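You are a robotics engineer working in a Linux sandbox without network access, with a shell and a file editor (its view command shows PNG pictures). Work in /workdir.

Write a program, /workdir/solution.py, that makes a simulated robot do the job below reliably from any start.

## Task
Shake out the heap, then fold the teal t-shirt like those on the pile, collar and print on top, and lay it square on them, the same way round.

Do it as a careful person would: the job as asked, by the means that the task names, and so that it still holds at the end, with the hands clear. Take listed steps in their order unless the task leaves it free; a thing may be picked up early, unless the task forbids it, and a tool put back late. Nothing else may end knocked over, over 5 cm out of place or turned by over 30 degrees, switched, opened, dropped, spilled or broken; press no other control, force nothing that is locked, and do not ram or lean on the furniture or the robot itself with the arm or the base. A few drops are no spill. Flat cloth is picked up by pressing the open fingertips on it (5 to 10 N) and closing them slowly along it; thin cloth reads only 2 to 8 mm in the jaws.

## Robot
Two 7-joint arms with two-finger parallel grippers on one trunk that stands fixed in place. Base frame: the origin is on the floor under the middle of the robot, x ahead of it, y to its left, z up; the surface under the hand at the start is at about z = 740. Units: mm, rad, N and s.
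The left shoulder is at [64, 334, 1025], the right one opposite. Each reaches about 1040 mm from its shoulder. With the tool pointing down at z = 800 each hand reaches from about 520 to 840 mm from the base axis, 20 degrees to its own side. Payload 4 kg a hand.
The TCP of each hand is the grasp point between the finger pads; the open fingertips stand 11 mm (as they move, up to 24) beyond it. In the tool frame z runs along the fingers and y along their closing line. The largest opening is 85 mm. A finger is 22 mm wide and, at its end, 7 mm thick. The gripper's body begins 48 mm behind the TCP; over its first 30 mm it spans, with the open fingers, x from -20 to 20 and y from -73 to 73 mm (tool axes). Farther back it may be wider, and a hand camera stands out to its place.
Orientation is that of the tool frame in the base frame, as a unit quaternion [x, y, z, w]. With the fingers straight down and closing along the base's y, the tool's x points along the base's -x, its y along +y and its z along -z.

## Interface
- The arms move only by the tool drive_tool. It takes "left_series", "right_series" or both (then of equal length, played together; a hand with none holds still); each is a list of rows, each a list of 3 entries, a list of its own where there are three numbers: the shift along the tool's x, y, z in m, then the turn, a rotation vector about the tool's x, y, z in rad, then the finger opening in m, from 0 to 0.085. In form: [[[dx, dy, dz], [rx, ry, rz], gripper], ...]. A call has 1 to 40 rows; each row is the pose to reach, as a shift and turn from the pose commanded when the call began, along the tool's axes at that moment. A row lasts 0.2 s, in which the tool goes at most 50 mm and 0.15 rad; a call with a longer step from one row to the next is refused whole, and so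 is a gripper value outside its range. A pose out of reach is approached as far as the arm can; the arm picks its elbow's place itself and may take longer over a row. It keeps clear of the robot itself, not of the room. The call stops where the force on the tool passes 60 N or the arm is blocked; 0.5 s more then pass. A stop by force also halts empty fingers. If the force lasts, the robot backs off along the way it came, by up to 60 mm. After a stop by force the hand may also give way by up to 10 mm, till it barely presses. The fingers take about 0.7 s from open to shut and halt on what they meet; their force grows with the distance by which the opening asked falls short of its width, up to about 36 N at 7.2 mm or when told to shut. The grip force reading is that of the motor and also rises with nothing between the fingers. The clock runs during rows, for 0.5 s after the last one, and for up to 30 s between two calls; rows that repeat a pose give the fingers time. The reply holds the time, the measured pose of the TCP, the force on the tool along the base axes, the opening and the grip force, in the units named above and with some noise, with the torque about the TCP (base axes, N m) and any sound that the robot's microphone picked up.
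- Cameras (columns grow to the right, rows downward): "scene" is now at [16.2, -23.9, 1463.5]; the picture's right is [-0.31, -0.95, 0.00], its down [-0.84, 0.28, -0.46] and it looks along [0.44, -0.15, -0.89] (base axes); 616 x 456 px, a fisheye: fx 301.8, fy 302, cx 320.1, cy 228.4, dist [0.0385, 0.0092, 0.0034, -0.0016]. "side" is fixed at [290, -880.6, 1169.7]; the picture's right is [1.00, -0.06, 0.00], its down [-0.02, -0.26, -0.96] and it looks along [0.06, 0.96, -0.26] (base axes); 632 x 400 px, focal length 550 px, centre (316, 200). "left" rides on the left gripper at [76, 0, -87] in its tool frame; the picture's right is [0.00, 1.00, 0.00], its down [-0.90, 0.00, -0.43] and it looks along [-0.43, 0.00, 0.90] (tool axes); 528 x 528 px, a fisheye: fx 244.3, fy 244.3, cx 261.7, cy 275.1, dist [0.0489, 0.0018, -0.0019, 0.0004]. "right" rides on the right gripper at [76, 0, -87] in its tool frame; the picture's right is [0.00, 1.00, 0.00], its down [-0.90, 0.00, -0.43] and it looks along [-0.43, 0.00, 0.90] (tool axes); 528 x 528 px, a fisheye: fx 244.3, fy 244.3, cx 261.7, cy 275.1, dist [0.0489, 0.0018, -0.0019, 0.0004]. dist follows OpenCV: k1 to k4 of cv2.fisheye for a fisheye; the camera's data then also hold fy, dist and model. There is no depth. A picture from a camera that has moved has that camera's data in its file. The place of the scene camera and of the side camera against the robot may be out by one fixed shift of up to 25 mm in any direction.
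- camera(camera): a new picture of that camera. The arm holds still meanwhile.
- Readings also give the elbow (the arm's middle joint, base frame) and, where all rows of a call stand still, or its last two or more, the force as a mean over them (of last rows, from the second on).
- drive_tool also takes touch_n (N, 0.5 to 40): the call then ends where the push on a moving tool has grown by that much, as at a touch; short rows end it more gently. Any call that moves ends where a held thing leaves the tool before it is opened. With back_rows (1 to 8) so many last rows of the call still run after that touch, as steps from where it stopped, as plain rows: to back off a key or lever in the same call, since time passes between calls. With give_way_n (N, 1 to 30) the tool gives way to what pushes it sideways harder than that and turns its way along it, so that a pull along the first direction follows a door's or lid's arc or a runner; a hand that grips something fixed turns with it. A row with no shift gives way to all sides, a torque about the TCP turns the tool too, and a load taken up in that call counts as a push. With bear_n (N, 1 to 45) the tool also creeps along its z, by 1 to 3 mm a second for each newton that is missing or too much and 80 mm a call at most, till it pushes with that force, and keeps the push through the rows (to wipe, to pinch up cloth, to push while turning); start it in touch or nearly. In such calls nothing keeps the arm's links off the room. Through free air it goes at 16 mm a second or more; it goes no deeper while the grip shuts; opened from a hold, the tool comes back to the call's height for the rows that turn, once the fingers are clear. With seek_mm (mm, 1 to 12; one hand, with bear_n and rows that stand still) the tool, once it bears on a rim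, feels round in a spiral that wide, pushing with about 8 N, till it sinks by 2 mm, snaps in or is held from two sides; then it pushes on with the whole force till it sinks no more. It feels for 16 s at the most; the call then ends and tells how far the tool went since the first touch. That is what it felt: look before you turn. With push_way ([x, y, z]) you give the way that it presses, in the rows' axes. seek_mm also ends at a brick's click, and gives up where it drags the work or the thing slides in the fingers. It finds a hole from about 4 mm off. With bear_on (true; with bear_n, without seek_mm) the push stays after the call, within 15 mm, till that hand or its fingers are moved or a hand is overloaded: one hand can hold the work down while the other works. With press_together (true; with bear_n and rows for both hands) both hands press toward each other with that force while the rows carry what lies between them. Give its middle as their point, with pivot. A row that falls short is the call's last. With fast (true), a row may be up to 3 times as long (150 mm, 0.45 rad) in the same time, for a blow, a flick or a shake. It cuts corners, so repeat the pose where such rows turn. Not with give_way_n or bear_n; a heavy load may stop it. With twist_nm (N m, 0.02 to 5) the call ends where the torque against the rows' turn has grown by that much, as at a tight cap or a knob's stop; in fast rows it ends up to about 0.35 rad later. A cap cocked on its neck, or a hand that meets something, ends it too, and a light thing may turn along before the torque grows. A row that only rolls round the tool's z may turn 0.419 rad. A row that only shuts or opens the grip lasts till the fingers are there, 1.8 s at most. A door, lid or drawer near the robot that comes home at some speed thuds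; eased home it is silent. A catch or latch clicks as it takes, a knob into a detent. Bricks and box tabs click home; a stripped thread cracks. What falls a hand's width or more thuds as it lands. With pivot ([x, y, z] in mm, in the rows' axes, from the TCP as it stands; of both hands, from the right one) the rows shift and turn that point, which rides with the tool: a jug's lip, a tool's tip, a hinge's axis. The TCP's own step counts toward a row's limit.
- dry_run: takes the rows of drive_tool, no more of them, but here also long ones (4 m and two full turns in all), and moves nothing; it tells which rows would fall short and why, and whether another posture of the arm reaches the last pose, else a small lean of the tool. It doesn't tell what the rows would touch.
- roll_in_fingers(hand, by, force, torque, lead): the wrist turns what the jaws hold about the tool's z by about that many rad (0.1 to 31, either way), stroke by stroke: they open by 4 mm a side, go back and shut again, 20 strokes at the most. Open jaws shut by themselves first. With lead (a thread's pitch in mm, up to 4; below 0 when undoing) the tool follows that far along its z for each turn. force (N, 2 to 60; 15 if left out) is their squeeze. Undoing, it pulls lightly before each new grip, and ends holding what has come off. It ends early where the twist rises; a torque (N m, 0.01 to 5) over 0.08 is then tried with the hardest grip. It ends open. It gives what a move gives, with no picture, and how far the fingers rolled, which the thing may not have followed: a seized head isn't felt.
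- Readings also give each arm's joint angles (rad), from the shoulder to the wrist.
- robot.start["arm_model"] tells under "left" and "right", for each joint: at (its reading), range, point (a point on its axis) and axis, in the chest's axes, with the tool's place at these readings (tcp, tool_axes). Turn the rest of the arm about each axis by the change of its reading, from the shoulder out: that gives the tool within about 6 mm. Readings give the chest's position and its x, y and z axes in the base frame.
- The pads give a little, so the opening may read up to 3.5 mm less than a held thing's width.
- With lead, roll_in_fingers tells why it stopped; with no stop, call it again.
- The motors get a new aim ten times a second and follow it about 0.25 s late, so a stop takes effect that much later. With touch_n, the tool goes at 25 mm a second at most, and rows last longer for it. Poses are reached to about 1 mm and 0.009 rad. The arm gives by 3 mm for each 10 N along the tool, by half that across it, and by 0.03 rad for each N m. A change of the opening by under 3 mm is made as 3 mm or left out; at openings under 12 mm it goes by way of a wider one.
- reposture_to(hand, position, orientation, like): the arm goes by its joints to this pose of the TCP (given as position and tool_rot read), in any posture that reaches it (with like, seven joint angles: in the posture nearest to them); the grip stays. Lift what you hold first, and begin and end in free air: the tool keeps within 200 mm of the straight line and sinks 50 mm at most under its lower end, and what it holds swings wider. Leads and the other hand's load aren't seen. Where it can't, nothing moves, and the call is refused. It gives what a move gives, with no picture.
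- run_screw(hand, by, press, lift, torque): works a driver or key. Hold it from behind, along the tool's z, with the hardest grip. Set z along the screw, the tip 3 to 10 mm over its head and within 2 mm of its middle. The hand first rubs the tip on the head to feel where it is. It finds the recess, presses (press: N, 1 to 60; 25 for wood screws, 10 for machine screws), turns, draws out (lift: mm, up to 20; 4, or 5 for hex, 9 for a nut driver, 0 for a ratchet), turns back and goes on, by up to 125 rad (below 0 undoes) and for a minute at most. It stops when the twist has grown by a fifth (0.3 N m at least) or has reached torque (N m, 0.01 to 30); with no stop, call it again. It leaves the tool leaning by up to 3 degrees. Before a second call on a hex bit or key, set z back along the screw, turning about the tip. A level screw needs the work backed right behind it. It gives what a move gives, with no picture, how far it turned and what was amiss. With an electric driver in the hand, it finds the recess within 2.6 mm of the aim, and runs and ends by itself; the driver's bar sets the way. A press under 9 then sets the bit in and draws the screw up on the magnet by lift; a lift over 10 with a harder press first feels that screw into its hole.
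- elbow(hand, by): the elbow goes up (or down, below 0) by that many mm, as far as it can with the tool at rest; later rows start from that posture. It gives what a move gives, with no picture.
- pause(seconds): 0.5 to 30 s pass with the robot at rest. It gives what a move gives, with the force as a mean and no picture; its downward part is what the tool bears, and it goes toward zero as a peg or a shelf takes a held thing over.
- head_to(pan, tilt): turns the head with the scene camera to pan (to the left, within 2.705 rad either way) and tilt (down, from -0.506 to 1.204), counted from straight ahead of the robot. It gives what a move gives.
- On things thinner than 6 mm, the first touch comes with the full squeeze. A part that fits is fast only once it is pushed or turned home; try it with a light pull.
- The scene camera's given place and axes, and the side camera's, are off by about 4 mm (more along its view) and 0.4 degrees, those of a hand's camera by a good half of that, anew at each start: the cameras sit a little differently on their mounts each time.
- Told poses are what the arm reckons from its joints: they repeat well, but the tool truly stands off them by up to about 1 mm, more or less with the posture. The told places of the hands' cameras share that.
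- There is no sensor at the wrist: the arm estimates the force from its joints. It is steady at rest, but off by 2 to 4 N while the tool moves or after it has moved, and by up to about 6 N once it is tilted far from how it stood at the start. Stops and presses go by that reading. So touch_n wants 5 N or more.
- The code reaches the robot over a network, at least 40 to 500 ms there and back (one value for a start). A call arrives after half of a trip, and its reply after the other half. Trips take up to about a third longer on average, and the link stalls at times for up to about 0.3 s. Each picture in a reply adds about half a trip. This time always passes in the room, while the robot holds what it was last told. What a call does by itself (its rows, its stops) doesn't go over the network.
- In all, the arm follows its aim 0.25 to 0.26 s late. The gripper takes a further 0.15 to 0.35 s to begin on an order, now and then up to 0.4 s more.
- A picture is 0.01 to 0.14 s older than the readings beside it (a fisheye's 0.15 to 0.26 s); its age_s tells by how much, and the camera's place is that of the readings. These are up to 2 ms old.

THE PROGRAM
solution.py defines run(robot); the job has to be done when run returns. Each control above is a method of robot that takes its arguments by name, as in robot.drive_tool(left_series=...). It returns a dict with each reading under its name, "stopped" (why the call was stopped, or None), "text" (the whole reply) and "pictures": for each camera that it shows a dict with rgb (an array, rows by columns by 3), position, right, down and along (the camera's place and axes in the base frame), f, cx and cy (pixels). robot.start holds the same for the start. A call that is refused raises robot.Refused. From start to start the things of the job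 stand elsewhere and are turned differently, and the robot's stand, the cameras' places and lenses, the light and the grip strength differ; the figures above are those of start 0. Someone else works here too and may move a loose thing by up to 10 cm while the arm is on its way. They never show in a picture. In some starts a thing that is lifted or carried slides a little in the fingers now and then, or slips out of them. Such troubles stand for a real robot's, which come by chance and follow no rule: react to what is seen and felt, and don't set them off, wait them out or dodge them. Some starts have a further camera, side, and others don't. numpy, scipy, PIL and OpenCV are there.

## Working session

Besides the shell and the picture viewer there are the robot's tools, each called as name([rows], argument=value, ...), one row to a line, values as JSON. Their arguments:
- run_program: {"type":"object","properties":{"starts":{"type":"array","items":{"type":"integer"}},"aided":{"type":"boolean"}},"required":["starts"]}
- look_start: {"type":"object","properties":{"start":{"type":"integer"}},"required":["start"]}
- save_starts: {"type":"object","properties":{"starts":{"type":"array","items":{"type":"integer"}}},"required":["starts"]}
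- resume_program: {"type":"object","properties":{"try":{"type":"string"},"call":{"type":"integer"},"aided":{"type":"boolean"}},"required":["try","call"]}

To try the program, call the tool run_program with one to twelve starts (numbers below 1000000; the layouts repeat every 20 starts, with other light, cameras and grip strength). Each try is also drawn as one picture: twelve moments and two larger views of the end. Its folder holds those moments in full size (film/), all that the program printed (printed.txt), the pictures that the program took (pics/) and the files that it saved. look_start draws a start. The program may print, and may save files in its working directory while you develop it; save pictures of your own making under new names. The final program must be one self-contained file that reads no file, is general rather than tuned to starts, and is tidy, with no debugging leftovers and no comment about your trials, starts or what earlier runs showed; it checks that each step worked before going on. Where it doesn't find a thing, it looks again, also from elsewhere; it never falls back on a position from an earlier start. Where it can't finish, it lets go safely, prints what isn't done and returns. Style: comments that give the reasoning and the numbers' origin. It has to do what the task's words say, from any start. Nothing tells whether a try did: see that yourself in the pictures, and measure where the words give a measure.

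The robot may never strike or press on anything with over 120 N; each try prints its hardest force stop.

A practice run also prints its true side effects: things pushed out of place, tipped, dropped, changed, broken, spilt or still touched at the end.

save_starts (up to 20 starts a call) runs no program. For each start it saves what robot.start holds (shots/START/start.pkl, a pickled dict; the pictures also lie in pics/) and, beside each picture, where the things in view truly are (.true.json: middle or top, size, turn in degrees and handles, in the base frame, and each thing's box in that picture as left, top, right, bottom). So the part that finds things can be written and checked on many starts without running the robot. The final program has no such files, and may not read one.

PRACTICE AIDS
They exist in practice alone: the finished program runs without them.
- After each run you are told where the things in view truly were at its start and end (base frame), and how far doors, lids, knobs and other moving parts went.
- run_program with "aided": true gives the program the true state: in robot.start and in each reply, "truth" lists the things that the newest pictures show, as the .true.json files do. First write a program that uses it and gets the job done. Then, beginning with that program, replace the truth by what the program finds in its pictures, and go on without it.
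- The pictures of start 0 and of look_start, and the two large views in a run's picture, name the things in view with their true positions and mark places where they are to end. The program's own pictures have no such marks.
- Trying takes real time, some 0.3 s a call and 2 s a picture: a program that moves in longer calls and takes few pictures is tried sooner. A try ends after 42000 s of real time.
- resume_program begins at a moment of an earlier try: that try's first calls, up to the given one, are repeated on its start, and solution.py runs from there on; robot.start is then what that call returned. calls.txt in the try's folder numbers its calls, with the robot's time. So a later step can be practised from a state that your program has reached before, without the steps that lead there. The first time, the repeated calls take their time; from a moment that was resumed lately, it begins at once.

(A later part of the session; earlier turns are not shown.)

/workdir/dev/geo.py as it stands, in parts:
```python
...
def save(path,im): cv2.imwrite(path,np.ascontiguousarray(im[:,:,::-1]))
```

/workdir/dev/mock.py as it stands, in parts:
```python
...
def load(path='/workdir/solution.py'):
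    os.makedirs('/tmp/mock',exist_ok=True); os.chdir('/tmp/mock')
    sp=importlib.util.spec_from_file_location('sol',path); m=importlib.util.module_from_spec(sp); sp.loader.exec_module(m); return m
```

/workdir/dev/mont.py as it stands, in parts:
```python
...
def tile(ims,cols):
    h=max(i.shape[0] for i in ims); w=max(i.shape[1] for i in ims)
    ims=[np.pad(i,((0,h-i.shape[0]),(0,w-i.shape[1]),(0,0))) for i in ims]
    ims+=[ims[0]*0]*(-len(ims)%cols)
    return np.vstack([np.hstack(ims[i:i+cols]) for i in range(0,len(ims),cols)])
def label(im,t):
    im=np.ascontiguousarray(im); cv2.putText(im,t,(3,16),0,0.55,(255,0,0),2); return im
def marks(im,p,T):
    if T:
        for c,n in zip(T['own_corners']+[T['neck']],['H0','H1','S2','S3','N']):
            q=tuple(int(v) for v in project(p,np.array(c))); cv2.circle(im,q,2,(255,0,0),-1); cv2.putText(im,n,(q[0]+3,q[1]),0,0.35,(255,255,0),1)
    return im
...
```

run_program(starts=[92,93,94,95,96,97,98,99,100,103,105,111], aided=true)

```text
start 92: the program ran to its end; ended at 374 s after 191 calls; force stops 0; side effects: fair tee on the floor; fair pile is still touched; picture: runs/018_start92/film.png
truly, at the start (base frame, mm): teal t-shirt middle [393.0, -157.0, 784.0], its own corners (two of the hem, then the upper outer ends) [[487.0, -149.0, 744.0], [383.0, -176.0, 742.0], [474.0, -32.0, 752.0], [462.0, -217.0, 741.0]], the middle of its top edge [284.0, -126.0, 745.0], 12% lying open; folded teal t-shirt middle [419.0, -476.0, 769.0], turned -93.0 degrees; folded teal t-shirt middle [433.0, -478.0, 749.0], turned -94.0 degrees
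truly, at the end (base frame, mm): teal t-shirt middle [341.0, 214.0, 48.0], its own corners (two of the hem, then the upper outer ends) [[442.0, 158.0, 2.0], [431.0, 256.0, 10.0], [245.0, 246.0, 1.0], [422.0, 138.0, 3.0]], the middle of its top edge [326.0, 264.0, 4.0], 12% lying open; folded teal t-shirt middle [419.0, -476.0, 769.0], turned -93.0 degrees; folded teal t-shirt middle [433.0, -478.0, 749.0], turned -94.0 degrees
truly, parts that move: light switch rocker turns from -7 (shut) to 7 (open) degrees: 7 at the start, 7 to 7 on the way, 7 at the end; second light switch rocker turns from -7 (shut) to 7 (open) degrees: 7 at the start, 7 to 7 on the way, 7 at the end; door lever turns from 0 (shut) to 40 (open) degrees: -0 at the start, -0 to -0 on the way, -0 at the end
trouble laying on the pile forced
trouble shaking out the shirt is not in view
trouble shaking out the right hand is empty
trouble shaking out the right hand is empty

start 93: the program ran to its end; ended at 581 s after 260 calls; force stops 0; side effects: none; picture: runs/018_start93/film.png
truly, at the start (base frame, mm): teal t-shirt middle [393.0, -157.0, 784.0], its own corners (two of the hem, then the upper outer ends) [[487.0, -149.0, 744.0], [383.0, -176.0, 742.0], [474.0, -32.0, 752.0], [462.0, -217.0, 741.0]], the middle of its top edge [284.0, -126.0, 745.0], 12% lying open; folded teal t-shirt middle [420.0, -507.0, 769.0], turned -82.0 degrees; folded teal t-shirt middle [431.0, -495.0, 749.0], turned -83.0 degrees
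truly, at the end (base frame, mm): teal t-shirt middle [534.0, -108.0, 747.0], its own corners (two of the hem, then the upper outer ends) [[249.0, 161.0, 742.0], [630.0, 152.0, 748.0], [928.0, -187.0, 744.0], [262.0, -323.0, 749.0]], the middle of its top edge [602.0, -363.0, 760.0], 73% lying open; second light switch rocker middle [986.0, -13.0, 1193.0], turned to 7.0 degrees (shut -7.0, open 7.0); light switch rocker middle [986.0, 14.0, 1193.0], turned to 7.0 degrees (shut -7.0, open 7.0)
truly, parts that move: light switch rocker turns from -7 (shut) to 7 (open) degrees: 7 at the start, 7 to 7 on the way, 7 at the end; second light switch rocker turns from -7 (shut) to 7 (open) degrees: 7 at the start, 7 to 7 on the way, 7 at the end; door lever turns from 0 (shut) to 40 (open) degrees: -0 at the start, -0 to -0 on the way, -0 at the end
trouble laying on the pile forced
trouble shaking out the hem does not lie open
trouble shaking out the hem does not lie open
trouble shaking out the shirt does not lie flat

start 94: the program ran to its end; ended at 542 s after 260 calls; force stops 0; side effects: none; picture: runs/018_start94/film.png
truly, at the start (base frame, mm): teal t-shirt middle [393.0, -157.0, 784.0], its own corners (two of the hem, then the upper outer ends) [[487.0, -149.0, 744.0], [383.0, -176.0, 742.0], [474.0, -32.0, 752.0], [462.0, -217.0, 741.0]], the middle of its top edge [284.0, -126.0, 745.0], 12% lying open; folded teal t-shirt middle [441.0, -590.0, 769.0], turned -85.0 degrees; folded teal t-shirt middle [453.0, -582.0, 749.0], turned -86.0 degrees
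truly, at the end (base frame, mm): teal t-shirt middle [589.0, -118.0, 745.0], its own corners (two of the hem, then the upper outer ends) [[250.0, -355.0, 742.0], [264.0, 108.0, 744.0], [683.0, 142.0, 741.0], [793.0, -351.0, 745.0]], the middle of its top edge [895.0, -108.0, 742.0], 89% lying open; second light switch rocker middle [986.0, -13.0, 1193.0], turned to 7.0 degrees (shut -7.0, open 7.0); light switch rocker middle [986.0, 14.0, 1193.0], turned to 7.0 degrees (shut -7.0, open 7.0)
truly, parts that move: door lever turns from 0 (shut) to 40 (open) degrees: -0 at the start, -0 to -0 on the way, -0 at the end; light switch rocker turns from -7 (shut) to 7 (open) degrees: 7 at the start, 7 to 7 on the way, 7 at the end; second light switch rocker turns from -7 (shut) to 7 (open) degrees: 7 at the start, 7 to 7 on the way, 7 at the end
trouble folding forced as strip
trouble shaking out the hem does not lie open
trouble shaking out the shirt does not lie flat
trouble shaking out the shirt lies face down

start 95: the program ran to its end; ended at 396 s after 188 calls; force stops 0; side effects: fair tee is still touched; picture: runs/018_start95/film.png
truly, at the start (base frame, mm): teal t-shirt middle [393.0, -157.0, 784.0], its own corners (two of the hem, then the upper outer ends) [[487.0, -149.0, 744.0], [383.0, -176.0, 742.0], [474.0, -32.0, 752.0], [462.0, -217.0, 741.0]], the middle of its top edge [284.0, -126.0, 745.0], 12% lying open; folded teal t-shirt middle [403.0, -558.0, 769.0], turned -91.0 degrees; folded teal t-shirt middle [417.0, -558.0, 749.0], turned -92.0 degrees
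truly, at the end (base frame, mm): teal t-shirt middle [415.0, 413.0, 678.0], its own corners (two of the hem, then the upper outer ends) [[419.0, 504.0, 547.0], [391.0, 435.0, 304.0], [459.0, 376.0, 399.0], [417.0, 421.0, 1125.0]], the middle of its top edge [422.0, 474.0, 738.0], 8% lying open; folded teal t-shirt middle [403.0, -558.0, 769.0], turned -91.0 degrees; folded teal t-shirt middle [417.0, -558.0, 749.0], turned -92.0 degrees
truly, parts that move: door lever turns from 0 (shut) to 40 (open) degrees: -0 at the start, -0 to -0 on the way, -0 at the end; light switch rocker turns from -7 (shut) to 7 (open) degrees: 7 at the start, 7 to 7 on the way, 7 at the end; second light switch rocker turns from -7 (shut) to 7 (open) degrees: 7 at the start, 7 to 7 on the way, 7 at the end
trouble folding forced as strip
trouble shaking out the hem does not lie open
trouble shaking out the hem does not lie open
trouble shaking out the right hand is empty

start 96: the program ran to its end; ended at 616 s after 254 calls; force stops 0; side effects: none; picture: runs/018_start96/film.png
truly, at the start (base frame, mm): teal t-shirt middle [393.0, -157.0, 784.0], its own corners (two of the hem, then the upper outer ends) [[487.0, -149.0, 744.0], [383.0, -176.0, 742.0], [474.0, -32.0, 752.0], [462.0, -217.0, 741.0]], the middle of its top edge [284.0, -126.0, 745.0], 12% lying open; folded teal t-shirt middle [428.0, -560.0, 769.0], turned -83.0 degrees; folded teal t-shirt middle [439.0, -548.0, 749.0], turned -84.0 degrees
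truly, at the end (base frame, mm): teal t-shirt middle [531.0, -90.0, 745.0], its own corners (two of the hem, then the upper outer ends) [[243.0, -330.0, 744.0], [585.0, -328.0, 741.0], [916.0, 20.0, 741.0], [264.0, 120.0, 761.0]], the middle of its top edge [581.0, 192.0, 731.0], 85% lying open; second light switch rocker middle [986.0, -13.0, 1193.0], turned to 7.0 degrees (shut -7.0, open 7.0); light switch rocker middle [986.0, 14.0, 1193.0], turned to 7.0 degrees (shut -7.0, open 7.0)
truly, parts that move: light switch rocker turns from -7 (shut) to 7 (open) degrees: 7 at the start, 7 to 7 on the way, 7 at the end; second light switch rocker turns from -7 (shut) to 7 (open) degrees: 7 at the start, 7 to 7 on the way, 7 at the end; door lever turns from 0 (shut) to 40 (open) degrees: -0 at the start, -0 to -0 on the way, -0 at the end
trouble folding forced when flat
trouble shaking out the hem does not lie open
trouble shaking out the shirt does not lie flat
trouble shaking out the right arm fell short

start 97: the program ran to its end; ended at 625 s after 259 calls; force stops 0; side effects: fair tee is still touched; picture: runs/018_start97/film.png
truly, at the start (base frame, mm): teal t-shirt middle [377.0, -112.0, 784.0], its own corners (two of the hem, then the upper outer ends) [[283.0, -120.0, 744.0], [387.0, -94.0, 742.0], [297.0, -238.0, 752.0], [308.0, -53.0, 741.0]], the middle of its top edge [486.0, -144.0, 745.0], 12% lying open; folded teal t-shirt middle [412.0, -510.0, 769.0], turned -85.0 degrees; folded teal t-shirt middle [424.0, -502.0, 749.0], turned -87.0 degrees
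truly, at the end (base frame, mm): teal t-shirt middle [529.0, -295.0, 1142.0], its own corners (two of the hem, then the upper outer ends) [[492.0, -216.0, 1160.0], [506.0, -336.0, 1515.0], [534.0, -365.0, 1012.0], [454.0, -272.0, 833.0]], the middle of its top edge [550.0, -308.0, 879.0], 9% lying open
truly, parts that move: second light switch rocker turns from -7 (shut) to 7 (open) degrees: 7 at the start, 7 to 7 on the way, 7 at the end; light switch rocker turns from -7 (shut) to 7 (open) degrees: 7 at the start, 7 to 7 on the way, 7 at the end; door lever turns from 0 (shut) to 40 (open) degrees: -0 at the start, -0 to -0 on the way, -0 at the end
trouble shaking out the left hand is empty
trouble shaking out the shirt does not lie flat
trouble shaking out the shirt does not lie flat
trouble shaking out the left hand is empty

start 98: the program ran to its end; ended at 605 s after 259 calls; force stops 0; side effects: none; picture: runs/018_start98/film.png
truly, at the start (base frame, mm): teal t-shirt middle [393.0, -157.0, 784.0], its own corners (two of the hem, then the upper outer ends) [[487.0, -149.0, 744.0], [383.0, -176.0, 742.0], [474.0, -32.0, 752.0], [462.0, -217.0, 741.0]], the middle of its top edge [284.0, -126.0, 745.0], 12% lying open; folded teal t-shirt middle [410.0, -636.0, 769.0], turned -83.0 degrees; folded teal t-shirt middle [422.0, -625.0, 749.0], turned -84.0 degrees
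truly, at the end (base frame, mm): teal t-shirt middle [579.0, -24.0, 745.0], its own corners (two of the hem, then the upper outer ends) [[222.0, 90.0, 742.0], [224.0, -205.0, 753.0], [748.0, -304.0, 741.0], [759.0, -26.0, 744.0]], the middle of its top edge [887.0, 22.0, 742.0], 74% lying open; second light switch rocker middle [986.0, -13.0, 1193.0], turned to 7.0 degrees (shut -7.0, open 7.0); light switch rocker middle [986.0, 14.0, 1193.0], turned to 7.0 degrees (shut -7.0, open 7.0)
truly, parts that move: light switch rocker turns from -7 (shut) to 7 (open) degrees: 7 at the start, 7 to 7 on the way, 7 at the end; second light switch rocker turns from -7 (shut) to 7 (open) degrees: 7 at the start, 7 to 7 on the way, 7 at the end; door lever turns from 0 (shut) to 40 (open) degrees: -0 at the start, -0 to -0 on the way, -0 at the end
trouble shaking out the right hand is empty
trouble shaking out the shirt does not lie flat
trouble shaking out the shirt lies face down
trouble folding the right arm fell short

start 99: the program ran to its end; ended at 308 s after 137 calls; force stops 0; side effects: none; picture: runs/018_start99/film.png
truly, at the start (base frame, mm): teal t-shirt middle [393.0, -157.0, 784.0], its own corners (two of the hem, then the upper outer ends) [[487.0, -149.0, 744.0], [383.0, -176.0, 742.0], [474.0, -32.0, 752.0], [462.0, -217.0, 741.0]], the middle of its top edge [284.0, -126.0, 745.0], 12% lying open; folded teal t-shirt middle [420.0, -560.0, 769.0], turned -99.0 degrees; folded teal t-shirt middle [433.0, -563.0, 749.0], turned -101.0 degrees
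truly, at the end (base frame, mm): teal t-shirt middle [399.0, -552.0, 794.0], its own corners (two of the hem, then the upper outer ends) [[531.0, -520.0, 796.0], [501.0, -657.0, 789.0], [486.0, -572.0, 805.0], [503.0, -563.0, 784.0]], the middle of its top edge [576.0, -584.0, 781.0], 30% lying open; folded teal t-shirt middle [420.0, -560.0, 769.0], turned -99.0 degrees; folded teal t-shirt middle [433.0, -563.0, 749.0], turned -101.0 degrees
truly, parts that move: second light switch rocker turns from -7 (shut) to 7 (open) degrees: 7 at the start, 7 to 7 on the way, 7 at the end; door lever turns from 0 (shut) to 40 (open) degrees: -0 at the start, -0 to -0 on the way, -0 at the end; light switch rocker turns from -7 (shut) to 7 (open) degrees: 7 at the start, 7 to 7 on the way, 7 at the end
trouble shaking out the left hand is empty
done at attempt 2

start 100: the program ran to its end; ended at 543 s after 262 calls; force stops 0; side effects: fair tee is still touched; picture: runs/018_start100/film.png
truly, at the start (base frame, mm): teal t-shirt middle [393.0, -157.0, 784.0], its own corners (two of the hem, then the upper outer ends) [[487.0, -149.0, 744.0], [383.0, -176.0, 742.0], [474.0, -32.0, 752.0], [462.0, -217.0, 741.0]], the middle of its top edge [284.0, -126.0, 745.0], 12% lying open; folded teal t-shirt middle [406.0, -609.0, 769.0], turned -89.0 degrees; folded teal t-shirt middle [420.0, -606.0, 749.0], turned -90.0 degrees
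truly, at the end (base frame, mm): teal t-shirt middle [534.0, -99.0, 1207.0], its own corners (two of the hem, then the upper outer ends) [[499.0, 37.0, 1531.0], [512.0, -304.0, 1536.0], [558.0, -338.0, 968.0], [514.0, 44.0, 1042.0]], the middle of its top edge [527.0, -90.0, 899.0], 11% lying open
truly, parts that move: light switch rocker turns from -7 (shut) to 7 (open) degrees: 7 at the start, 7 to 7 on the way, 7 at the end; second light switch rocker turns from -7 (shut) to 7 (open) degrees: 7 at the start, 7 to 7 on the way, 7 at the end; door lever turns from 0 (shut) to 40 (open) degrees: -0 at the start, -0 to -0 on the way, -0 at the end
trouble laying on the pile the left hand is empty
trouble shaking out the shirt does not lie flat
trouble shaking out the shirt lies face down
trouble shaking out stopped in row 7 (right hand): the arm was blocked; the commanded pose is now the measured one

start 103: the program ran to its end; ended at 384 s after 172 calls; force stops 0; side effects: none; picture: runs/018_start103/film.png
truly, at the start (base frame, mm): teal t-shirt middle [377.0, -113.0, 784.0], its own corners (two of the hem, then the upper outer ends) [[283.0, -121.0, 744.0], [387.0, -94.0, 742.0], [296.0, -238.0, 752.0], [308.0, -53.0, 741.0]], the middle of its top edge [486.0, -144.0, 745.0], 12% lying open; folded teal t-shirt middle [421.0, -587.0, 769.0], turned -96.0 degrees; folded teal t-shirt middle [435.0, -593.0, 749.0], turned -98.0 degrees
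truly, at the end (base frame, mm): teal t-shirt middle [592.0, -104.0, 744.0], its own corners (two of the hem, then the upper outer ends) [[248.0, -340.0, 742.0], [283.0, 102.0, 742.0], [769.0, 135.0, 741.0], [807.0, -358.0, 741.0]], the middle of its top edge [890.0, -98.0, 742.0], 88% lying open; folded teal t-shirt middle [421.0, -587.0, 769.0], turned -96.0 degrees; folded teal t-shirt middle [435.0, -593.0, 749.0], turned -98.0 degrees
truly, parts that move: light switch rocker turns from -7 (shut) to 7 (open) degrees: 7 at the start, 7 to 7 on the way, 7 at the end; second light switch rocker turns from -7 (shut) to 7 (open) degrees: 7 at the start, 7 to 7 on the way, 7 at the end; door lever turns from 0 (shut) to 40 (open) degrees: -0 at the start, -0 to -0 on the way, -0 at the end
trouble shaking out the right hand is empty
trouble shaking out the shirt does not lie flat
trouble shaking out the shirt lies face down
trouble shaking out the right arm fell short

start 105: the program ran to its end; ended at 275 s after 108 calls; force stops 0; side effects: none; picture: runs/018_start105/film.png
truly, at the start (base frame, mm): teal t-shirt middle [393.0, -157.0, 784.0], its own corners (two of the hem, then the upper outer ends) [[487.0, -149.0, 744.0], [383.0, -176.0, 742.0], [474.0, -32.0, 752.0], [462.0, -217.0, 741.0]], the middle of its top edge [284.0, -126.0, 745.0], 12% lying open; folded teal t-shirt middle [406.0, -501.0, 769.0], turned -84.0 degrees; folded teal t-shirt middle [418.0, -492.0, 749.0], turned -86.0 degrees
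truly, at the end (base frame, mm): teal t-shirt middle [539.0, -110.0, 746.0], its own corners (two of the hem, then the upper outer ends) [[241.0, 154.0, 742.0], [586.0, 185.0, 701.0], [935.0, -196.0, 743.0], [256.0, -331.0, 749.0]], the middle of its top edge [608.0, -376.0, 755.0], 81% lying open; second light switch rocker middle [986.0, -13.0, 1193.0], turned to 7.0 degrees (shut -7.0, open 7.0); light switch rocker middle [986.0, 14.0, 1193.0], turned to 7.0 degrees (shut -7.0, open 7.0)
truly, parts that move: second light switch rocker turns from -7 (shut) to 7 (open) degrees: 7 at the start, 7 to 7 on the way, 7 at the end; light switch rocker turns from -7 (shut) to 7 (open) degrees: 7 at the start, 7 to 7 on the way, 7 at the end; door lever turns from 0 (shut) to 40 (open) degrees: -0 at the start, -0 to -0 on the way, -0 at the end
trouble shaking out the right hand is empty
trouble shaking out the right arm fell short
trouble shaking out the right arm fell short
trouble shaking out the right arm fell short

start 111: the program ran to its end; ended at 649 s after 303 calls; force stops 0; side effects: none; picture: runs/018_start111/film.png
truly, at the start (base frame, mm): teal t-shirt middle [393.0, -157.0, 784.0], its own corners (two of the hem, then the upper outer ends) [[487.0, -149.0, 744.0], [383.0, -176.0, 742.0], [474.0, -32.0, 752.0], [462.0, -217.0, 741.0]], the middle of its top edge [284.0, -126.0, 745.0], 12% lying open; folded teal t-shirt middle [439.0, -627.0, 769.0], turned -105.0 degrees; folded teal t-shirt middle [450.0, -624.0, 749.0], turned -107.0 degrees
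truly, at the end (base frame, mm): teal t-shirt middle [545.0, -97.0, 746.0], its own corners (two of the hem, then the upper outer ends) [[311.0, 89.0, 743.0], [253.0, -351.0, 749.0], [754.0, -312.0, 741.0], [678.0, 135.0, 741.0]], the middle of its top edge [841.0, -53.0, 742.0], 80% lying open; second light switch rocker middle [986.0, -13.0, 1193.0], turned to 7.0 degrees (shut -7.0, open 7.0); light switch rocker middle [986.0, 14.0, 1193.0], turned to 7.0 degrees (shut -7.0, open 7.0)
truly, parts that move: door lever turns from 0 (shut) to 40 (open) degrees: -0 at the start, -0 to -0 on the way, -0 at the end; light switch rocker turns from -7 (shut) to 7 (open) degrees: 7 at the start, 7 to 7 on the way, 7 at the end; second light switch rocker turns from -7 (shut) to 7 (open) degrees: 7 at the start, 7 to 7 on the way, 7 at the end
trouble laying on the pile forced
trouble shaking out the shirt does not lie flat
trouble shaking out the shirt lies face down
trouble shaking out the shirt does not lie flat
```

```bash
cd /workdir/runs; for d in 018_start{92,93,94,95,96,97,98,99,100,103,105,111}; do echo "== $d"; grep -E "^(variant|TROUBLE|SPAN|TAKEUP|BY |SLIP|LAY A|DONE)" $d/log.txt | cut -c1-60 | sed 's/ \+/ /g' | tr '\n' ';' | sed 's/TROUBLE/\n   !/g' ; echo; done
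```

```text
== 018_start92
variant 12 ('redo',);TAKEUP None;SPAN 732 hem hand left;BY SLEEVES;BY HEM;LAY A [930.6 -75.4] -2.9 True l [171. 241. 215. 215. 207. 20;
   ! laying on the pile forced 238.9;TAKEUP (array([ 600.7, -487.3]), -3, (-1, 781.0));SPAN 707 hem hand left;BY HEM;
   ! shaking out the shirt is not in view 316.9;TAKEUP None;
   ! shaking out the right hand is empty 345.4;TAKEUP None;
   ! shaking out the right hand is empty 374.1;
== 018_start93
variant 13 ('redo',);TAKEUP None;SPAN 729 hem hand left;BY SLEEVES;BY HEM;LAY A [ 929.4 -106.5] 0.0 True l [203. 295. 251. 247. 247. 2;
   ! laying on the pile forced 235.2;TAKEUP (array([ 598.2, -486.9]), 8, (-1, 781.0));SPAN 731 hem hand left;BY HEM;
   ! shaking out the hem does not lie open 317.7;TAKEUP None;SPAN 685 hem hand left;BY SLEEVES;
   ! shaking out the hem does not lie open 402.9;TAKEUP None;SPAN 613 hem hand left;BY HEM;BY HEM;LAY A [ 946.2 -111.3] 0.2 False l [ 15. 107. 253. 245. 219. ;BY HEM;LAY A [ 928.1 -122.4] -4.2 False l [ 33. 121. 227. 213. 185.;
   ! shaking out the shirt does not lie flat 579.9;
== 018_start94
variant 14 ('strip',);TAKEUP None;SPAN 732 hem hand left;BY SLEEVES;BY HEM;LAY A [ 920.1 -178. ] -3.1 True l [219. 309. 249. 247. 247. ;
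   ! folding forced as strip 177.0;TAKEUP (array([927.3, -49.2]), -4, (-1, 740.0));SPAN 712 hem hand left;BY HEM;
   ! shaking out the hem does not lie open 259.8;TAKEUP None;SPAN 747 hem hand right;BY HEM;BY HEM;LAY A [ 952.2 -167.2] -2.7 False l [177. 267. 299. 323. 303.;BY HEM;LAY A [ 960.1 -196.3] -5.0 False l [243. 321. 355. 347. 337.;
   ! shaking out the shirt does not lie flat 416.7;TAKEUP None;SPAN 764 hem hand left;BY SLEEVES;BY HEM;LAY A [ 919.3 -108.5] 1.1 True l [219. 277. 243. 239. 239. 2;
   ! shaking out the shirt lies face down 541.7;
== 018_start95
variant 15 ('strip',);TAKEUP None;SPAN 732 hem hand left;BY SLEEVES;BY HEM;LAY A [ 914.9 -119.4] 1.2 True l [221. 305. 251. 253. 255. 2;
   ! folding forced as strip 191.3;TAKEUP (array([913.7, 4.5]), 0, (-1, 740.0));SPAN 713 hem hand left;BY HEM;
   ! shaking out the hem does not lie open 276.9;TAKEUP None;SPAN 660 hem hand left;BY SLEEVES;
   ! shaking out the hem does not lie open 364.2;TAKEUP None;
   ! shaking out the right hand is empty 395.7;
== 018_start96
variant 16 ('flat',);TAKEUP None;SPAN 728 hem hand left;BY SLEEVES;BY HEM;LAY A [ 927.7 -125.7] -1.1 True l [209. 303. 243. 243. 241. ;
   ! folding forced when flat 144.9;TAKEUP (array([ 927.7, -125.7]), -1, (-1, 740.0));SPAN 721 hem hand left;BY HEM;
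   ! shaking out the hem does not lie open 237.0;TAKEUP None;SPAN 668 hem hand right;BY HEM;BY HEM;LAY A [962.2 -40.4] -0.7 False l [149. 215. 215. 209. 209. 2;BY HEM;LAY A [949.1 -36.9] 3.7 False l [153. 229. 231. 243. 255. 22;
   ! shaking out the shirt does not lie flat 425.2;TAKEUP None;SPAN 658 hem hand right;BY HEM;BY HEM;LAY A [ 967. -102.2] -0.2 False l [167. 251. 285. 271. 279.;BY HEM;
   ! shaking out the right arm fell short 614.7;
== 018_start97
variant 17 ('slip', 'lay_by_hem/shake', 1, ('left',));TAKEUP None;SPAN 685 hem hand left;BY SLEEVES;BY HEM;SLIP ('left',);
   ! shaking out the left hand is empty 134.8;TAKEUP None;SPAN 682 hem hand right;BY HEM;BY HEM;LAY A [948.5 0.9] 5.0 False l [ 53. 165. 209. 229. 229. 20;BY HEM;LAY A [952.2 -17.8] 0.0 False l [ 85. 177. 201. 199. 199. 19;
   ! shaking out the shirt does not lie flat 330.9;TAKEUP None;SPAN 686 hem hand right;BY HEM;BY HEM;LAY A [ 953.6 -141.8] -6.4 False l [181. 265. 291. 277. 267.;BY HEM;LAY A [924.2 -82.9] -0.5 False l [165. 247. 255. 269. 259. 2;
   ! shaking out the shirt does not lie flat 514.0;TAKEUP None;SPAN 712 hem hand left;BY SLEEVES;BY HEM;
   ! shaking out the left hand is empty 624.8;
== 018_start98
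variant 18 ('slip', 'lay_by_hem/shake', 1, ('right',));TAKEUP None;SPAN 729 hem hand left;BY SLEEVES;BY HEM;SLIP ('right',);
   ! shaking out the right hand is empty 129.2;TAKEUP None;SPAN 668 hem hand right;BY HEM;BY HEM;LAY A [ 943.9 -319.2] -10.6 False l [325. 373. 387. 347. 345;BY HEM;LAY A [ 957.2 -234.4] -5.2 False l [285. 331. 333. 311. 295.;
   ! shaking out the shirt does not lie flat 322.8;TAKEUP None;SPAN 745 hem hand left;BY SLEEVES;BY HEM;LAY A [ 919.8 -129.4] -2.6 True l [213. 299. 235. 235. 237. ;
   ! shaking out the shirt lies face down 451.0;TAKEUP (array([ 919.8, -129.4]), -3, (1, 740.0));SPAN 704 hem hand left;BY HEM;BY HEM;LAY A [915.3 -96.7] 1.6 True l [193. 227. 225. 231. 237. 231;
   ! folding the right arm fell short 604.2;
== 018_start99
variant 19 ('slip', 'lay_by_sleeves/shake', 1, ('left', 'rig;TAKEUP None;SPAN 735 hem hand left;BY SLEEVES;SLIP ('left', 'right');
   ! shaking out the left hand is empty 89.0;TAKEUP None;SPAN 754 hem hand left;BY SLEEVES;BY HEM;LAY A [ 923.4 -115. ] 0.2 True l [229. 287. 243. 241. 247. 2;DONE 1 307.2;
== 018_start100
variant 0 ('slip', 'stack', 1, ('left',));TAKEUP None;SPAN 735 hem hand left;BY SLEEVES;BY HEM;LAY A [ 912.1 -133.7] -1.0 True l [215. 303. 237. 237. 235. ;SLIP ('left',);
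   ! laying on the pile the left hand is empty 196.3;TAKEUP None;SPAN 722 hem hand right;BY HEM;BY HEM;LAY A [ 908.9 -173.1] 1.2 False l [203. 307. 271. 245. 263. ;BY HEM;LAY A [ 913.2 -170.7] 1.8 False l [145. 299. 275. 253. 247. ;
   ! shaking out the shirt does not lie flat 369.4;TAKEUP None;SPAN 738 hem hand left;BY SLEEVES;BY HEM;LAY A [ 932.6 -121.4] 0.5 True l [225. 303. 239. 239. 237. 2;
   ! shaking out the shirt lies face down 480.0;TAKEUP (array([ 932.6, -121.4]), 0, (1, 740.0));SPAN 713 hem hand left;BY HEM;
   ! shaking out stopped in row 7 (right hand): the arm w;
== 018_start103
variant 3 ('slip', 'take_lowest', 2, ('right',));TAKEUP None;SLIP ('right',);
   ! shaking out the right hand is empty 66.3;TAKEUP None;SPAN 690 hem hand right;BY HEM;BY HEM;LAY A [ 955.6 -271.6] -6.4 False l [317. 385. 421. 399. 393.;BY HEM;LAY A [ 958.7 -233.4] -2.4 False l [315. 381. 405. 391. 389.;
   ! shaking out the shirt does not lie flat 247.2;TAKEUP None;SPAN 746 hem hand left;BY SLEEVES;BY HEM;LAY A [918.1 -99.1] 1.0 True l [221. 285. 237. 241. 237. 233;
   ! shaking out the shirt lies face down 374.3;
   ! shaking out the right arm fell short 383.2;
== 018_start105
variant 5 ('slip', 'take_lowest/shake', 1, ('right',));TAKEUP None;SLIP ('right',);
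   ! shaking out the right hand is empty 57.1;TAKEUP None;SPAN 606 hem hand left;BY HEM;BY HEM;LAY A [954.4 -72.1] 3.3 False l [ 13. 105. 259. 261. 233. 24;BY HEM;
   ! shaking out the right arm fell short 257.5;
   ! shaking out the right arm fell short 265.7;
   ! shaking out the right arm fell short 274.0;
== 018_start111
variant 11 ('redo',);TAKEUP None;SPAN 730 hem hand left;BY SLEEVES;BY HEM;LAY A [ 925.4 -155.6] -0.4 True l [231. 301. 251. 253. 253. ;
   ! laying on the pile forced 222.7;TAKEUP (array([ 615.2, -675.8]), -16, (-1, 781.0));SPAN 718 hem hand left;BY HEM;BY HEM;LAY A [ 903.8 -162.9] 0.7 False l [153. 247. 257. 257. 261. ;BY HEM;LAY A [897.7 -83.1] 1.0 False l [ 71. 189. 177. 177. 193. 20;
   ! shaking out the shirt does not lie flat 372.3;TAKEUP None;SPAN 656 hem hand left;BY SLEEVES;BY HEM;LAY A [ 933.6 -145.7] -2.0 True l [201. 279. 225. 229. 229. ;
   ! shaking out the shirt lies face down 488.0;TAKEUP (array([ 933.6, -145.7]), -2, (1, 740.0));SPAN 724 hem hand left;BY HEM;BY HEM;LAY A [ 913.6 -134. ] 2.1 False l [191. 275. 269. 269. 269. ;BY HEM;LAY A [868.3 -46.6] 7.1 True l [189. 245. 221. 217. 213. -59;
   ! shaking out the shirt does not lie flat 648.9;
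```

```bash
cd /workdir/dev && cat > seq.py <<'E'
import sys,glob,pickle,cv2,numpy as np
from mont import *
from geo import save
# seq.py cols scale first_after_trouble_index count tags run_dirs...
cols,sc,k,cnt=int(sys.argv[1]),float(sys.argv[2]),int(sys.argv[3]),int(sys.argv[4]); tags=sys.argv[5].split(',')
ims=[]
for r in sys.argv[6:]:
    kk=k
    if ':' in r: r,kk=r.split(':'); kk=int(kk)
    fs=sorted(glob.glob(f'/workdir/runs/{r}/p*.pkl')); tr=[i for i,f in enumerate(fs) if 'trouble' in f]
    fs=fs[tr[kk-1]+1:] if kk else fs
    fs=[f for f in fs if any(f.endswith(t+'.pkl') for t in tags)][:cnt]
    for f in fs:
        g=pickle.load(open(f,'rb')); im=marks(g[3]['rgb'].copy(),g[3],g[4])
        im=im[:,80:536] if g[1]=='scene' else cv2.resize(im,(456,456))
        ims.append(label(cv2.resize(im,None,fx=sc,fy=sc,interpolation=cv2.INTER_AREA),r.split('start')[-1]+' '+str(g[0])+' '+g[2][:11]))
    while len(ims)%cols: ims.append(ims[-1]*0)
save('/workdir/view/a.png',tile(ims,cols))
E
grep -n "def marks" -A12 mont.py geo.py | head -30; python3 seq.py 4 0.7 1 4 scene_trail,take_trailing,laid,trouble 018_start92 018_start93 018_start94 018_start96
```

```text
mont.py:13:def marks(im,p,T):
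mont.py-14-    if T:
mont.py-15-        for c,n in zip(T['own_corners']+[T['neck']],['H0','H1','S2','S3','N']):
mont.py-16-            q=tuple(int(v) for v in project(p,np.array(c))); cv2.circle(im,q,2,(255,0,0),-1); cv2.putText(im,n,(q[0]+3,q[1]),0,0.35,(255,255,0),1)
mont.py-17-    return im
mont.py-18-if __name__=='__main__':
mont.py-19-    r=sys.argv[1]; tags=sys.argv[2].split(','); cols=int(sys.argv[3]); sc=float(sys.argv[4]); sel=sys.argv[5].split(',') if len(sys.argv)>5 else None
mont.py-20-    ims=[]
mont.py-21-    for d in runs(r):
mont.py-22-        n=re.findall(r'start(\d+)',d)[0]
mont.py-23-        if sel and n not in sel: continue
mont.py-24-        for t in tags:
mont.py-25-            for g in get(d,t)[:1] or [None]:
```

View /workdir/view/a.png

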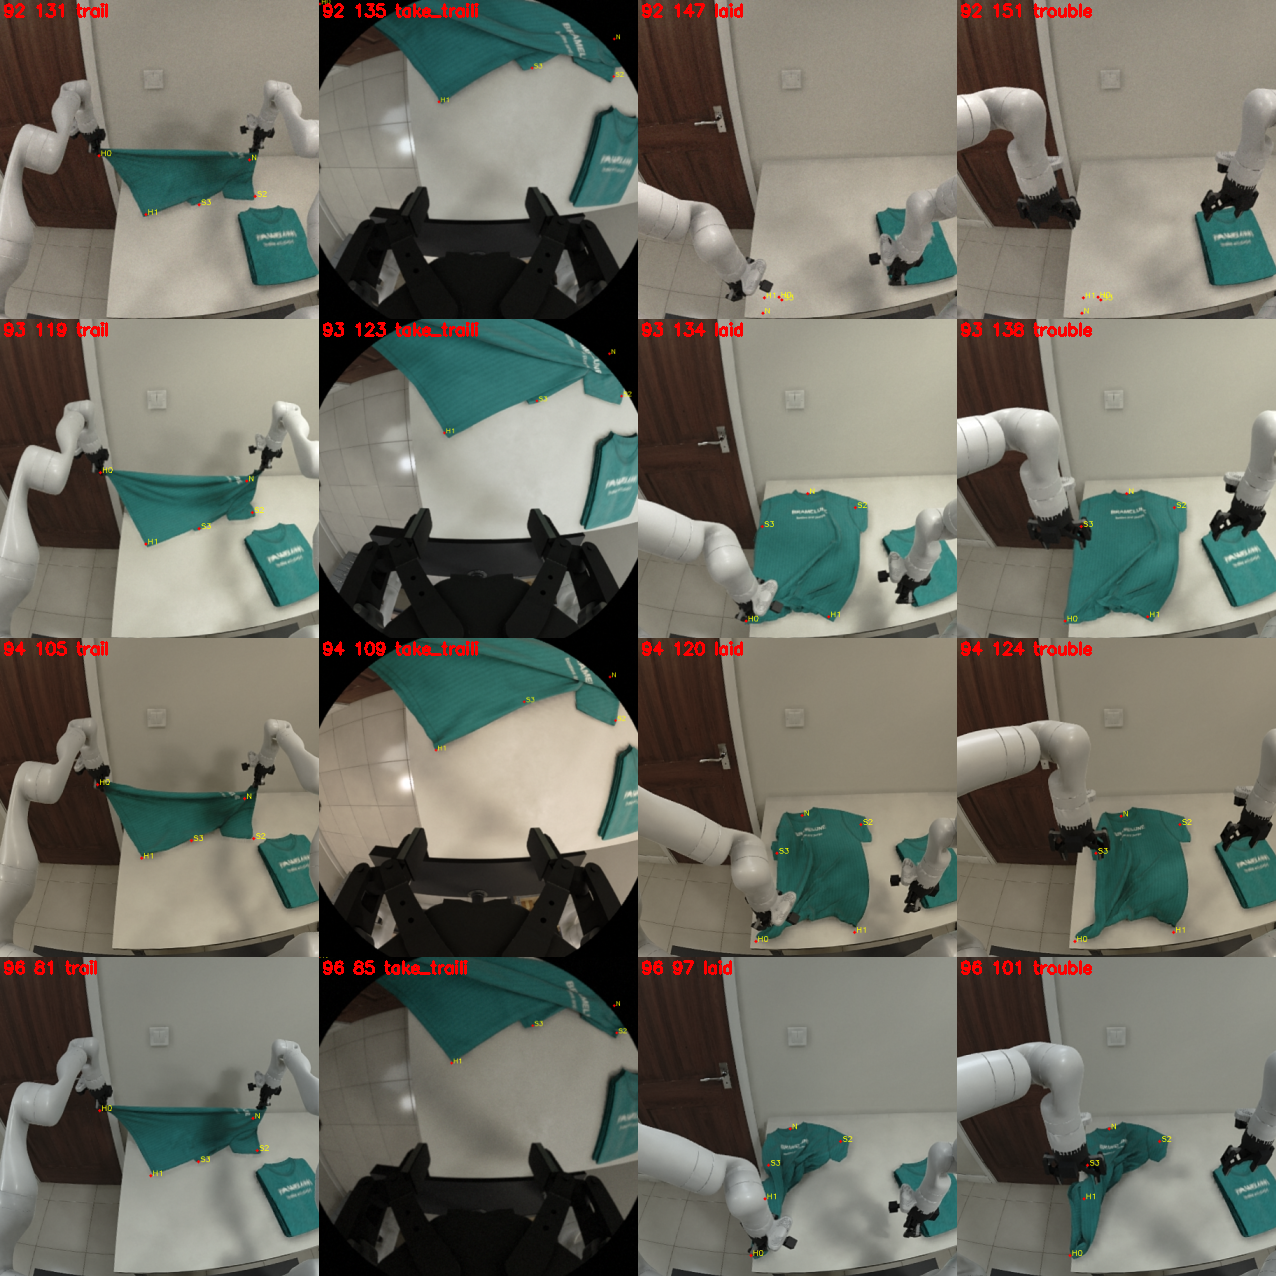

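```bash
cd /workdir/runs; f(){ awk -v a=$2 -v b=$3 '/^#/{n=substr($1,2)+0; on=(n>=a&&n<=b)} on&&(/^#/||/TEXT/)' $1/log.txt | sed 's/\[[0-9]*s [0-9.]*\] drive //; s/, /,/g' | cut -c1-190; echo; }; f 018_start92 136 146; f 018_start94 110 119; f 018_start96 86 96
```

```text
#136 take_trailing (4) | l [794.1,250.5,952.5] F[0.7,0.2,-3.4] o3.2 | r [592.4,80.9,812.9] F[0.3,-1.3,-0.6] o40.0 
#137 take_trailing/pinch (3) | l [794.0,250.4,952.4] F[0.7,-0.1,-3.6] o3.2 | r [593.1,81.9,765.0] F[0.7,0.3,5.2] o40.3 
#138 take_trailing/pinch (4) | l [794.0,250.4,952.5] F[0.8,0.2,-3.0] o3.2 | r [593.3,82.4,766.7] F[1.4,2.1,3.7] o4.8 
#139 lay_by_hem/lay_by_hem (11) | l [509.7,160.1,1196.0] F[0.7,-5.3,-3.0] o3.2 | r [473.9,-221.4,1162.5] F[2.1,4.9,-0.3] o3.2 
#140 lay_by_hem/lay_by_hem (7) | l [498.3,144.6,1550.1] F[3.0,-10.4,-4.3] o3.2 | r [499.5,-290.6,1550.0] F[3.4,14.3,-4.9] o2.9 
#141 lay_by_hem/lay_by_hem/shake (9) | l [497.7,145.1,1550.8] F[1.7,-10.4,-3.3] o3.2 | r [499.7,-290.6,1550.5] F[0.6,17.0,-3.0] o2.9 
#142 lay_by_hem/lay_by_hem (10) | l [929.5,140.3,1425.4] F[1.6,-7.3,-2.9] o3.2 | r [930.6,-287.7,1429.8] F[0.6,15.2,-3.3] o2.9 
#143 lay_by_hem/lay_by_hem (20) | l [796.2,149.4,1268.2] F[2.2,0.6,-4.1] o3.2 | r [796.2,-297.1,1269.6] F[0.0,3.7,-1.0] o0.0 STOP stopped in row 5 (right hand): the held thing left the tool;
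   TEXT clock: 307.1 left_position: [796.2,149.4,1268.2] left_tool_rot: [0.685,-0.613,0.348,-0.187] left_ft_force: [2.2,0.6,-4.1] left_torque: [-0.03,0.01,0.44] left_opening: 3.2 left_grippe
#144 lay_by_hem/lay_by_hem (15) | l [274.3,147.5,779.2] F[0.1,1.0,-2.4] o3.2 | r [277.4,-295.0,778.4] F[1.3,-0.8,-0.9] o0.0 
#145 lay_by_hem/lay_by_hem/release (4) | l [274.5,147.3,779.1] F[-0.4,0.1,-1.0] o30.1 | r [277.4,-295.0,778.4] F[1.3,-0.5,-0.3] o30.1 
#146 lay_by_hem/lay_by_hem/release (3) | l [259.4,147.4,854.2] F[-0.9,-1.0,-2.1] o30.1 | r [262.1,-295.0,853.8] F[2.2,-1.4,-0.8] o30.1 

#110 take_trailing (4) | l [794.7,250.7,952.2] F[-1.1,0.1,0.0] o3.2 | r [571.4,96.1,813.1] F[0.2,0.3,0.3] o40.3 
#111 take_trailing/pinch (3) | l [794.6,250.6,952.3] F[-1.1,0.0,0.1] o3.2 | r [572.2,96.4,765.0] F[-1.8,-0.1,6.1] o40.9 
#112 take_trailing/pinch (4) | l [794.6,250.6,952.3] F[-1.1,0.2,0.1] o3.2 | r [572.0,96.4,766.8] F[0.4,1.2,4.8] o2.9 
#113 lay_by_hem/lay_by_hem (11) | l [510.0,116.6,1196.1] F[-0.5,-1.3,-1.1] o3.5 | r [470.9,-264.4,1161.3] F[0.9,2.7,-0.3] o2.9 
#114 lay_by_hem/lay_by_hem (7) | l [500.8,95.3,1549.0] F[-1.2,-7.3,-1.1] o3.5 | r [499.7,-344.7,1550.6] F[-1.4,7.6,0.3] o2.9 
#115 lay_by_hem/lay_by_hem/shake (9) | l [499.8,94.9,1550.4] F[-0.9,-7.3,-0.9] o3.5 | r [500.1,-344.7,1550.6] F[-0.6,7.6,-0.1] o2.9 
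#116 lay_by_hem/lay_by_hem (10) | l [929.4,89.0,1425.5] F[-1.0,-5.6,-0.2] o4.3 | r [930.5,-343.4,1428.8] F[-1.4,6.4,-0.4] o2.9 
#117 lay_by_hem/lay_by_hem (20) | l [276.1,86.8,780.2] F[0.0,-7.3,0.4] o3.5 | r [276.7,-348.6,779.1] F[-0.5,7.0,0.9] o2.9 
#118 lay_by_hem/lay_by_hem/release (4) | l [275.7,86.7,780.5] F[-0.3,0.1,-0.3] o30.4 | r [276.0,-349.1,779.2] F[0.1,-0.2,1.0] o29.6 
#119 lay_by_hem/lay_by_hem/release (3) | l [260.0,91.3,853.9] F[-0.7,0.4,-0.6] o30.4 | r [261.8,-351.1,854.1] F[0.4,-0.5,0.7] o29.6 

#86 take_trailing (4) | l [794.8,251.1,952.6] F[0.1,1.8,-0.1] o3.6 | r [588.3,57.0,812.4] F[1.1,-0.1,-0.1] o39.7 
#87 take_trailing/pinch (3) | l [794.7,251.0,952.6] F[0.1,2.0,-0.2] o3.6 | r [589.5,57.2,764.9] F[-0.2,0.0,6.0] o39.9 
#88 take_trailing/pinch (4) | l [794.7,251.0,952.6] F[0.3,2.1,-0.6] o3.6 | r [589.5,56.8,766.4] F[0.7,0.8,2.7] o2.7 
#89 lay_by_hem/lay_by_hem (11) | l [509.2,130.3,1196.0] F[0.0,-1.7,-0.7] o3.6 | r [473.6,-258.1,1161.5] F[0.6,3.9,-1.3] o2.7 
#90 lay_by_hem/lay_by_hem (7) | l [499.9,113.3,1549.7] F[0.1,-3.7,-2.8] o3.6 | r [500.1,-329.7,1549.2] F[0.7,7.6,-3.2] o2.7 
#91 lay_by_hem/lay_by_hem/shake (9) | l [499.8,113.5,1550.5] F[0.7,-1.9,-1.7] o3.6 | r [500.1,-329.5,1550.8] F[-0.2,6.3,-0.7] o2.7 
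#92 lay_by_hem/lay_by_hem (10) | l [930.2,108.4,1425.4] F[1.0,-2.2,-1.7] o3.6 | r [931.1,-328.5,1428.4] F[2.8,6.2,-0.9] o2.7 
#93 lay_by_hem/lay_by_hem (20) | l [622.8,110.1,1086.4] F[-0.3,2.4,-1.8] o3.6 | r [622.4,-333.4,1087.1] F[2.0,0.7,0.4] o0.0 STOP stopped in row 11 (right hand): the held thing left the tool;
   TEXT clock: 226.9 left_position: [622.8,110.1,1086.4] left_tool_rot: [-0.696,0.716,-0.041,0.019] left_ft_force: [-0.3,2.4,-1.8] left_torque: [-0.26,-0.12,0.07] left_opening: 3.6 left_grip
#94 lay_by_hem/lay_by_hem (10) | l [274.5,108.9,780.5] F[1.5,2.5,0.6] o3.6 | r [277.4,-333.0,778.6] F[0.5,-0.5,0.2] o0.0 
#95 lay_by_hem/lay_by_hem/release (4) | l [274.4,108.6,780.0] F[0.7,2.1,0.2] o29.6 | r [277.4,-333.1,779.3] F[0.8,0.7,-1.1] o30.0 
#96 lay_by_hem/lay_by_hem/release (3) | l [259.3,108.7,854.8] F[-0.4,1.8,-1.8] o29.6 | r [262.8,-332.8,854.8] F[-0.2,0.6,-2.3] o30.0 
```

```bash
cd /workdir/dev && python3 seq.py 5 0.6 1 5 scene_trail,take_trailing,laid 018_start94:2 018_start96:2 018_start97:1 018_start98:1 018_start103:1
```

```text
(no output)
```

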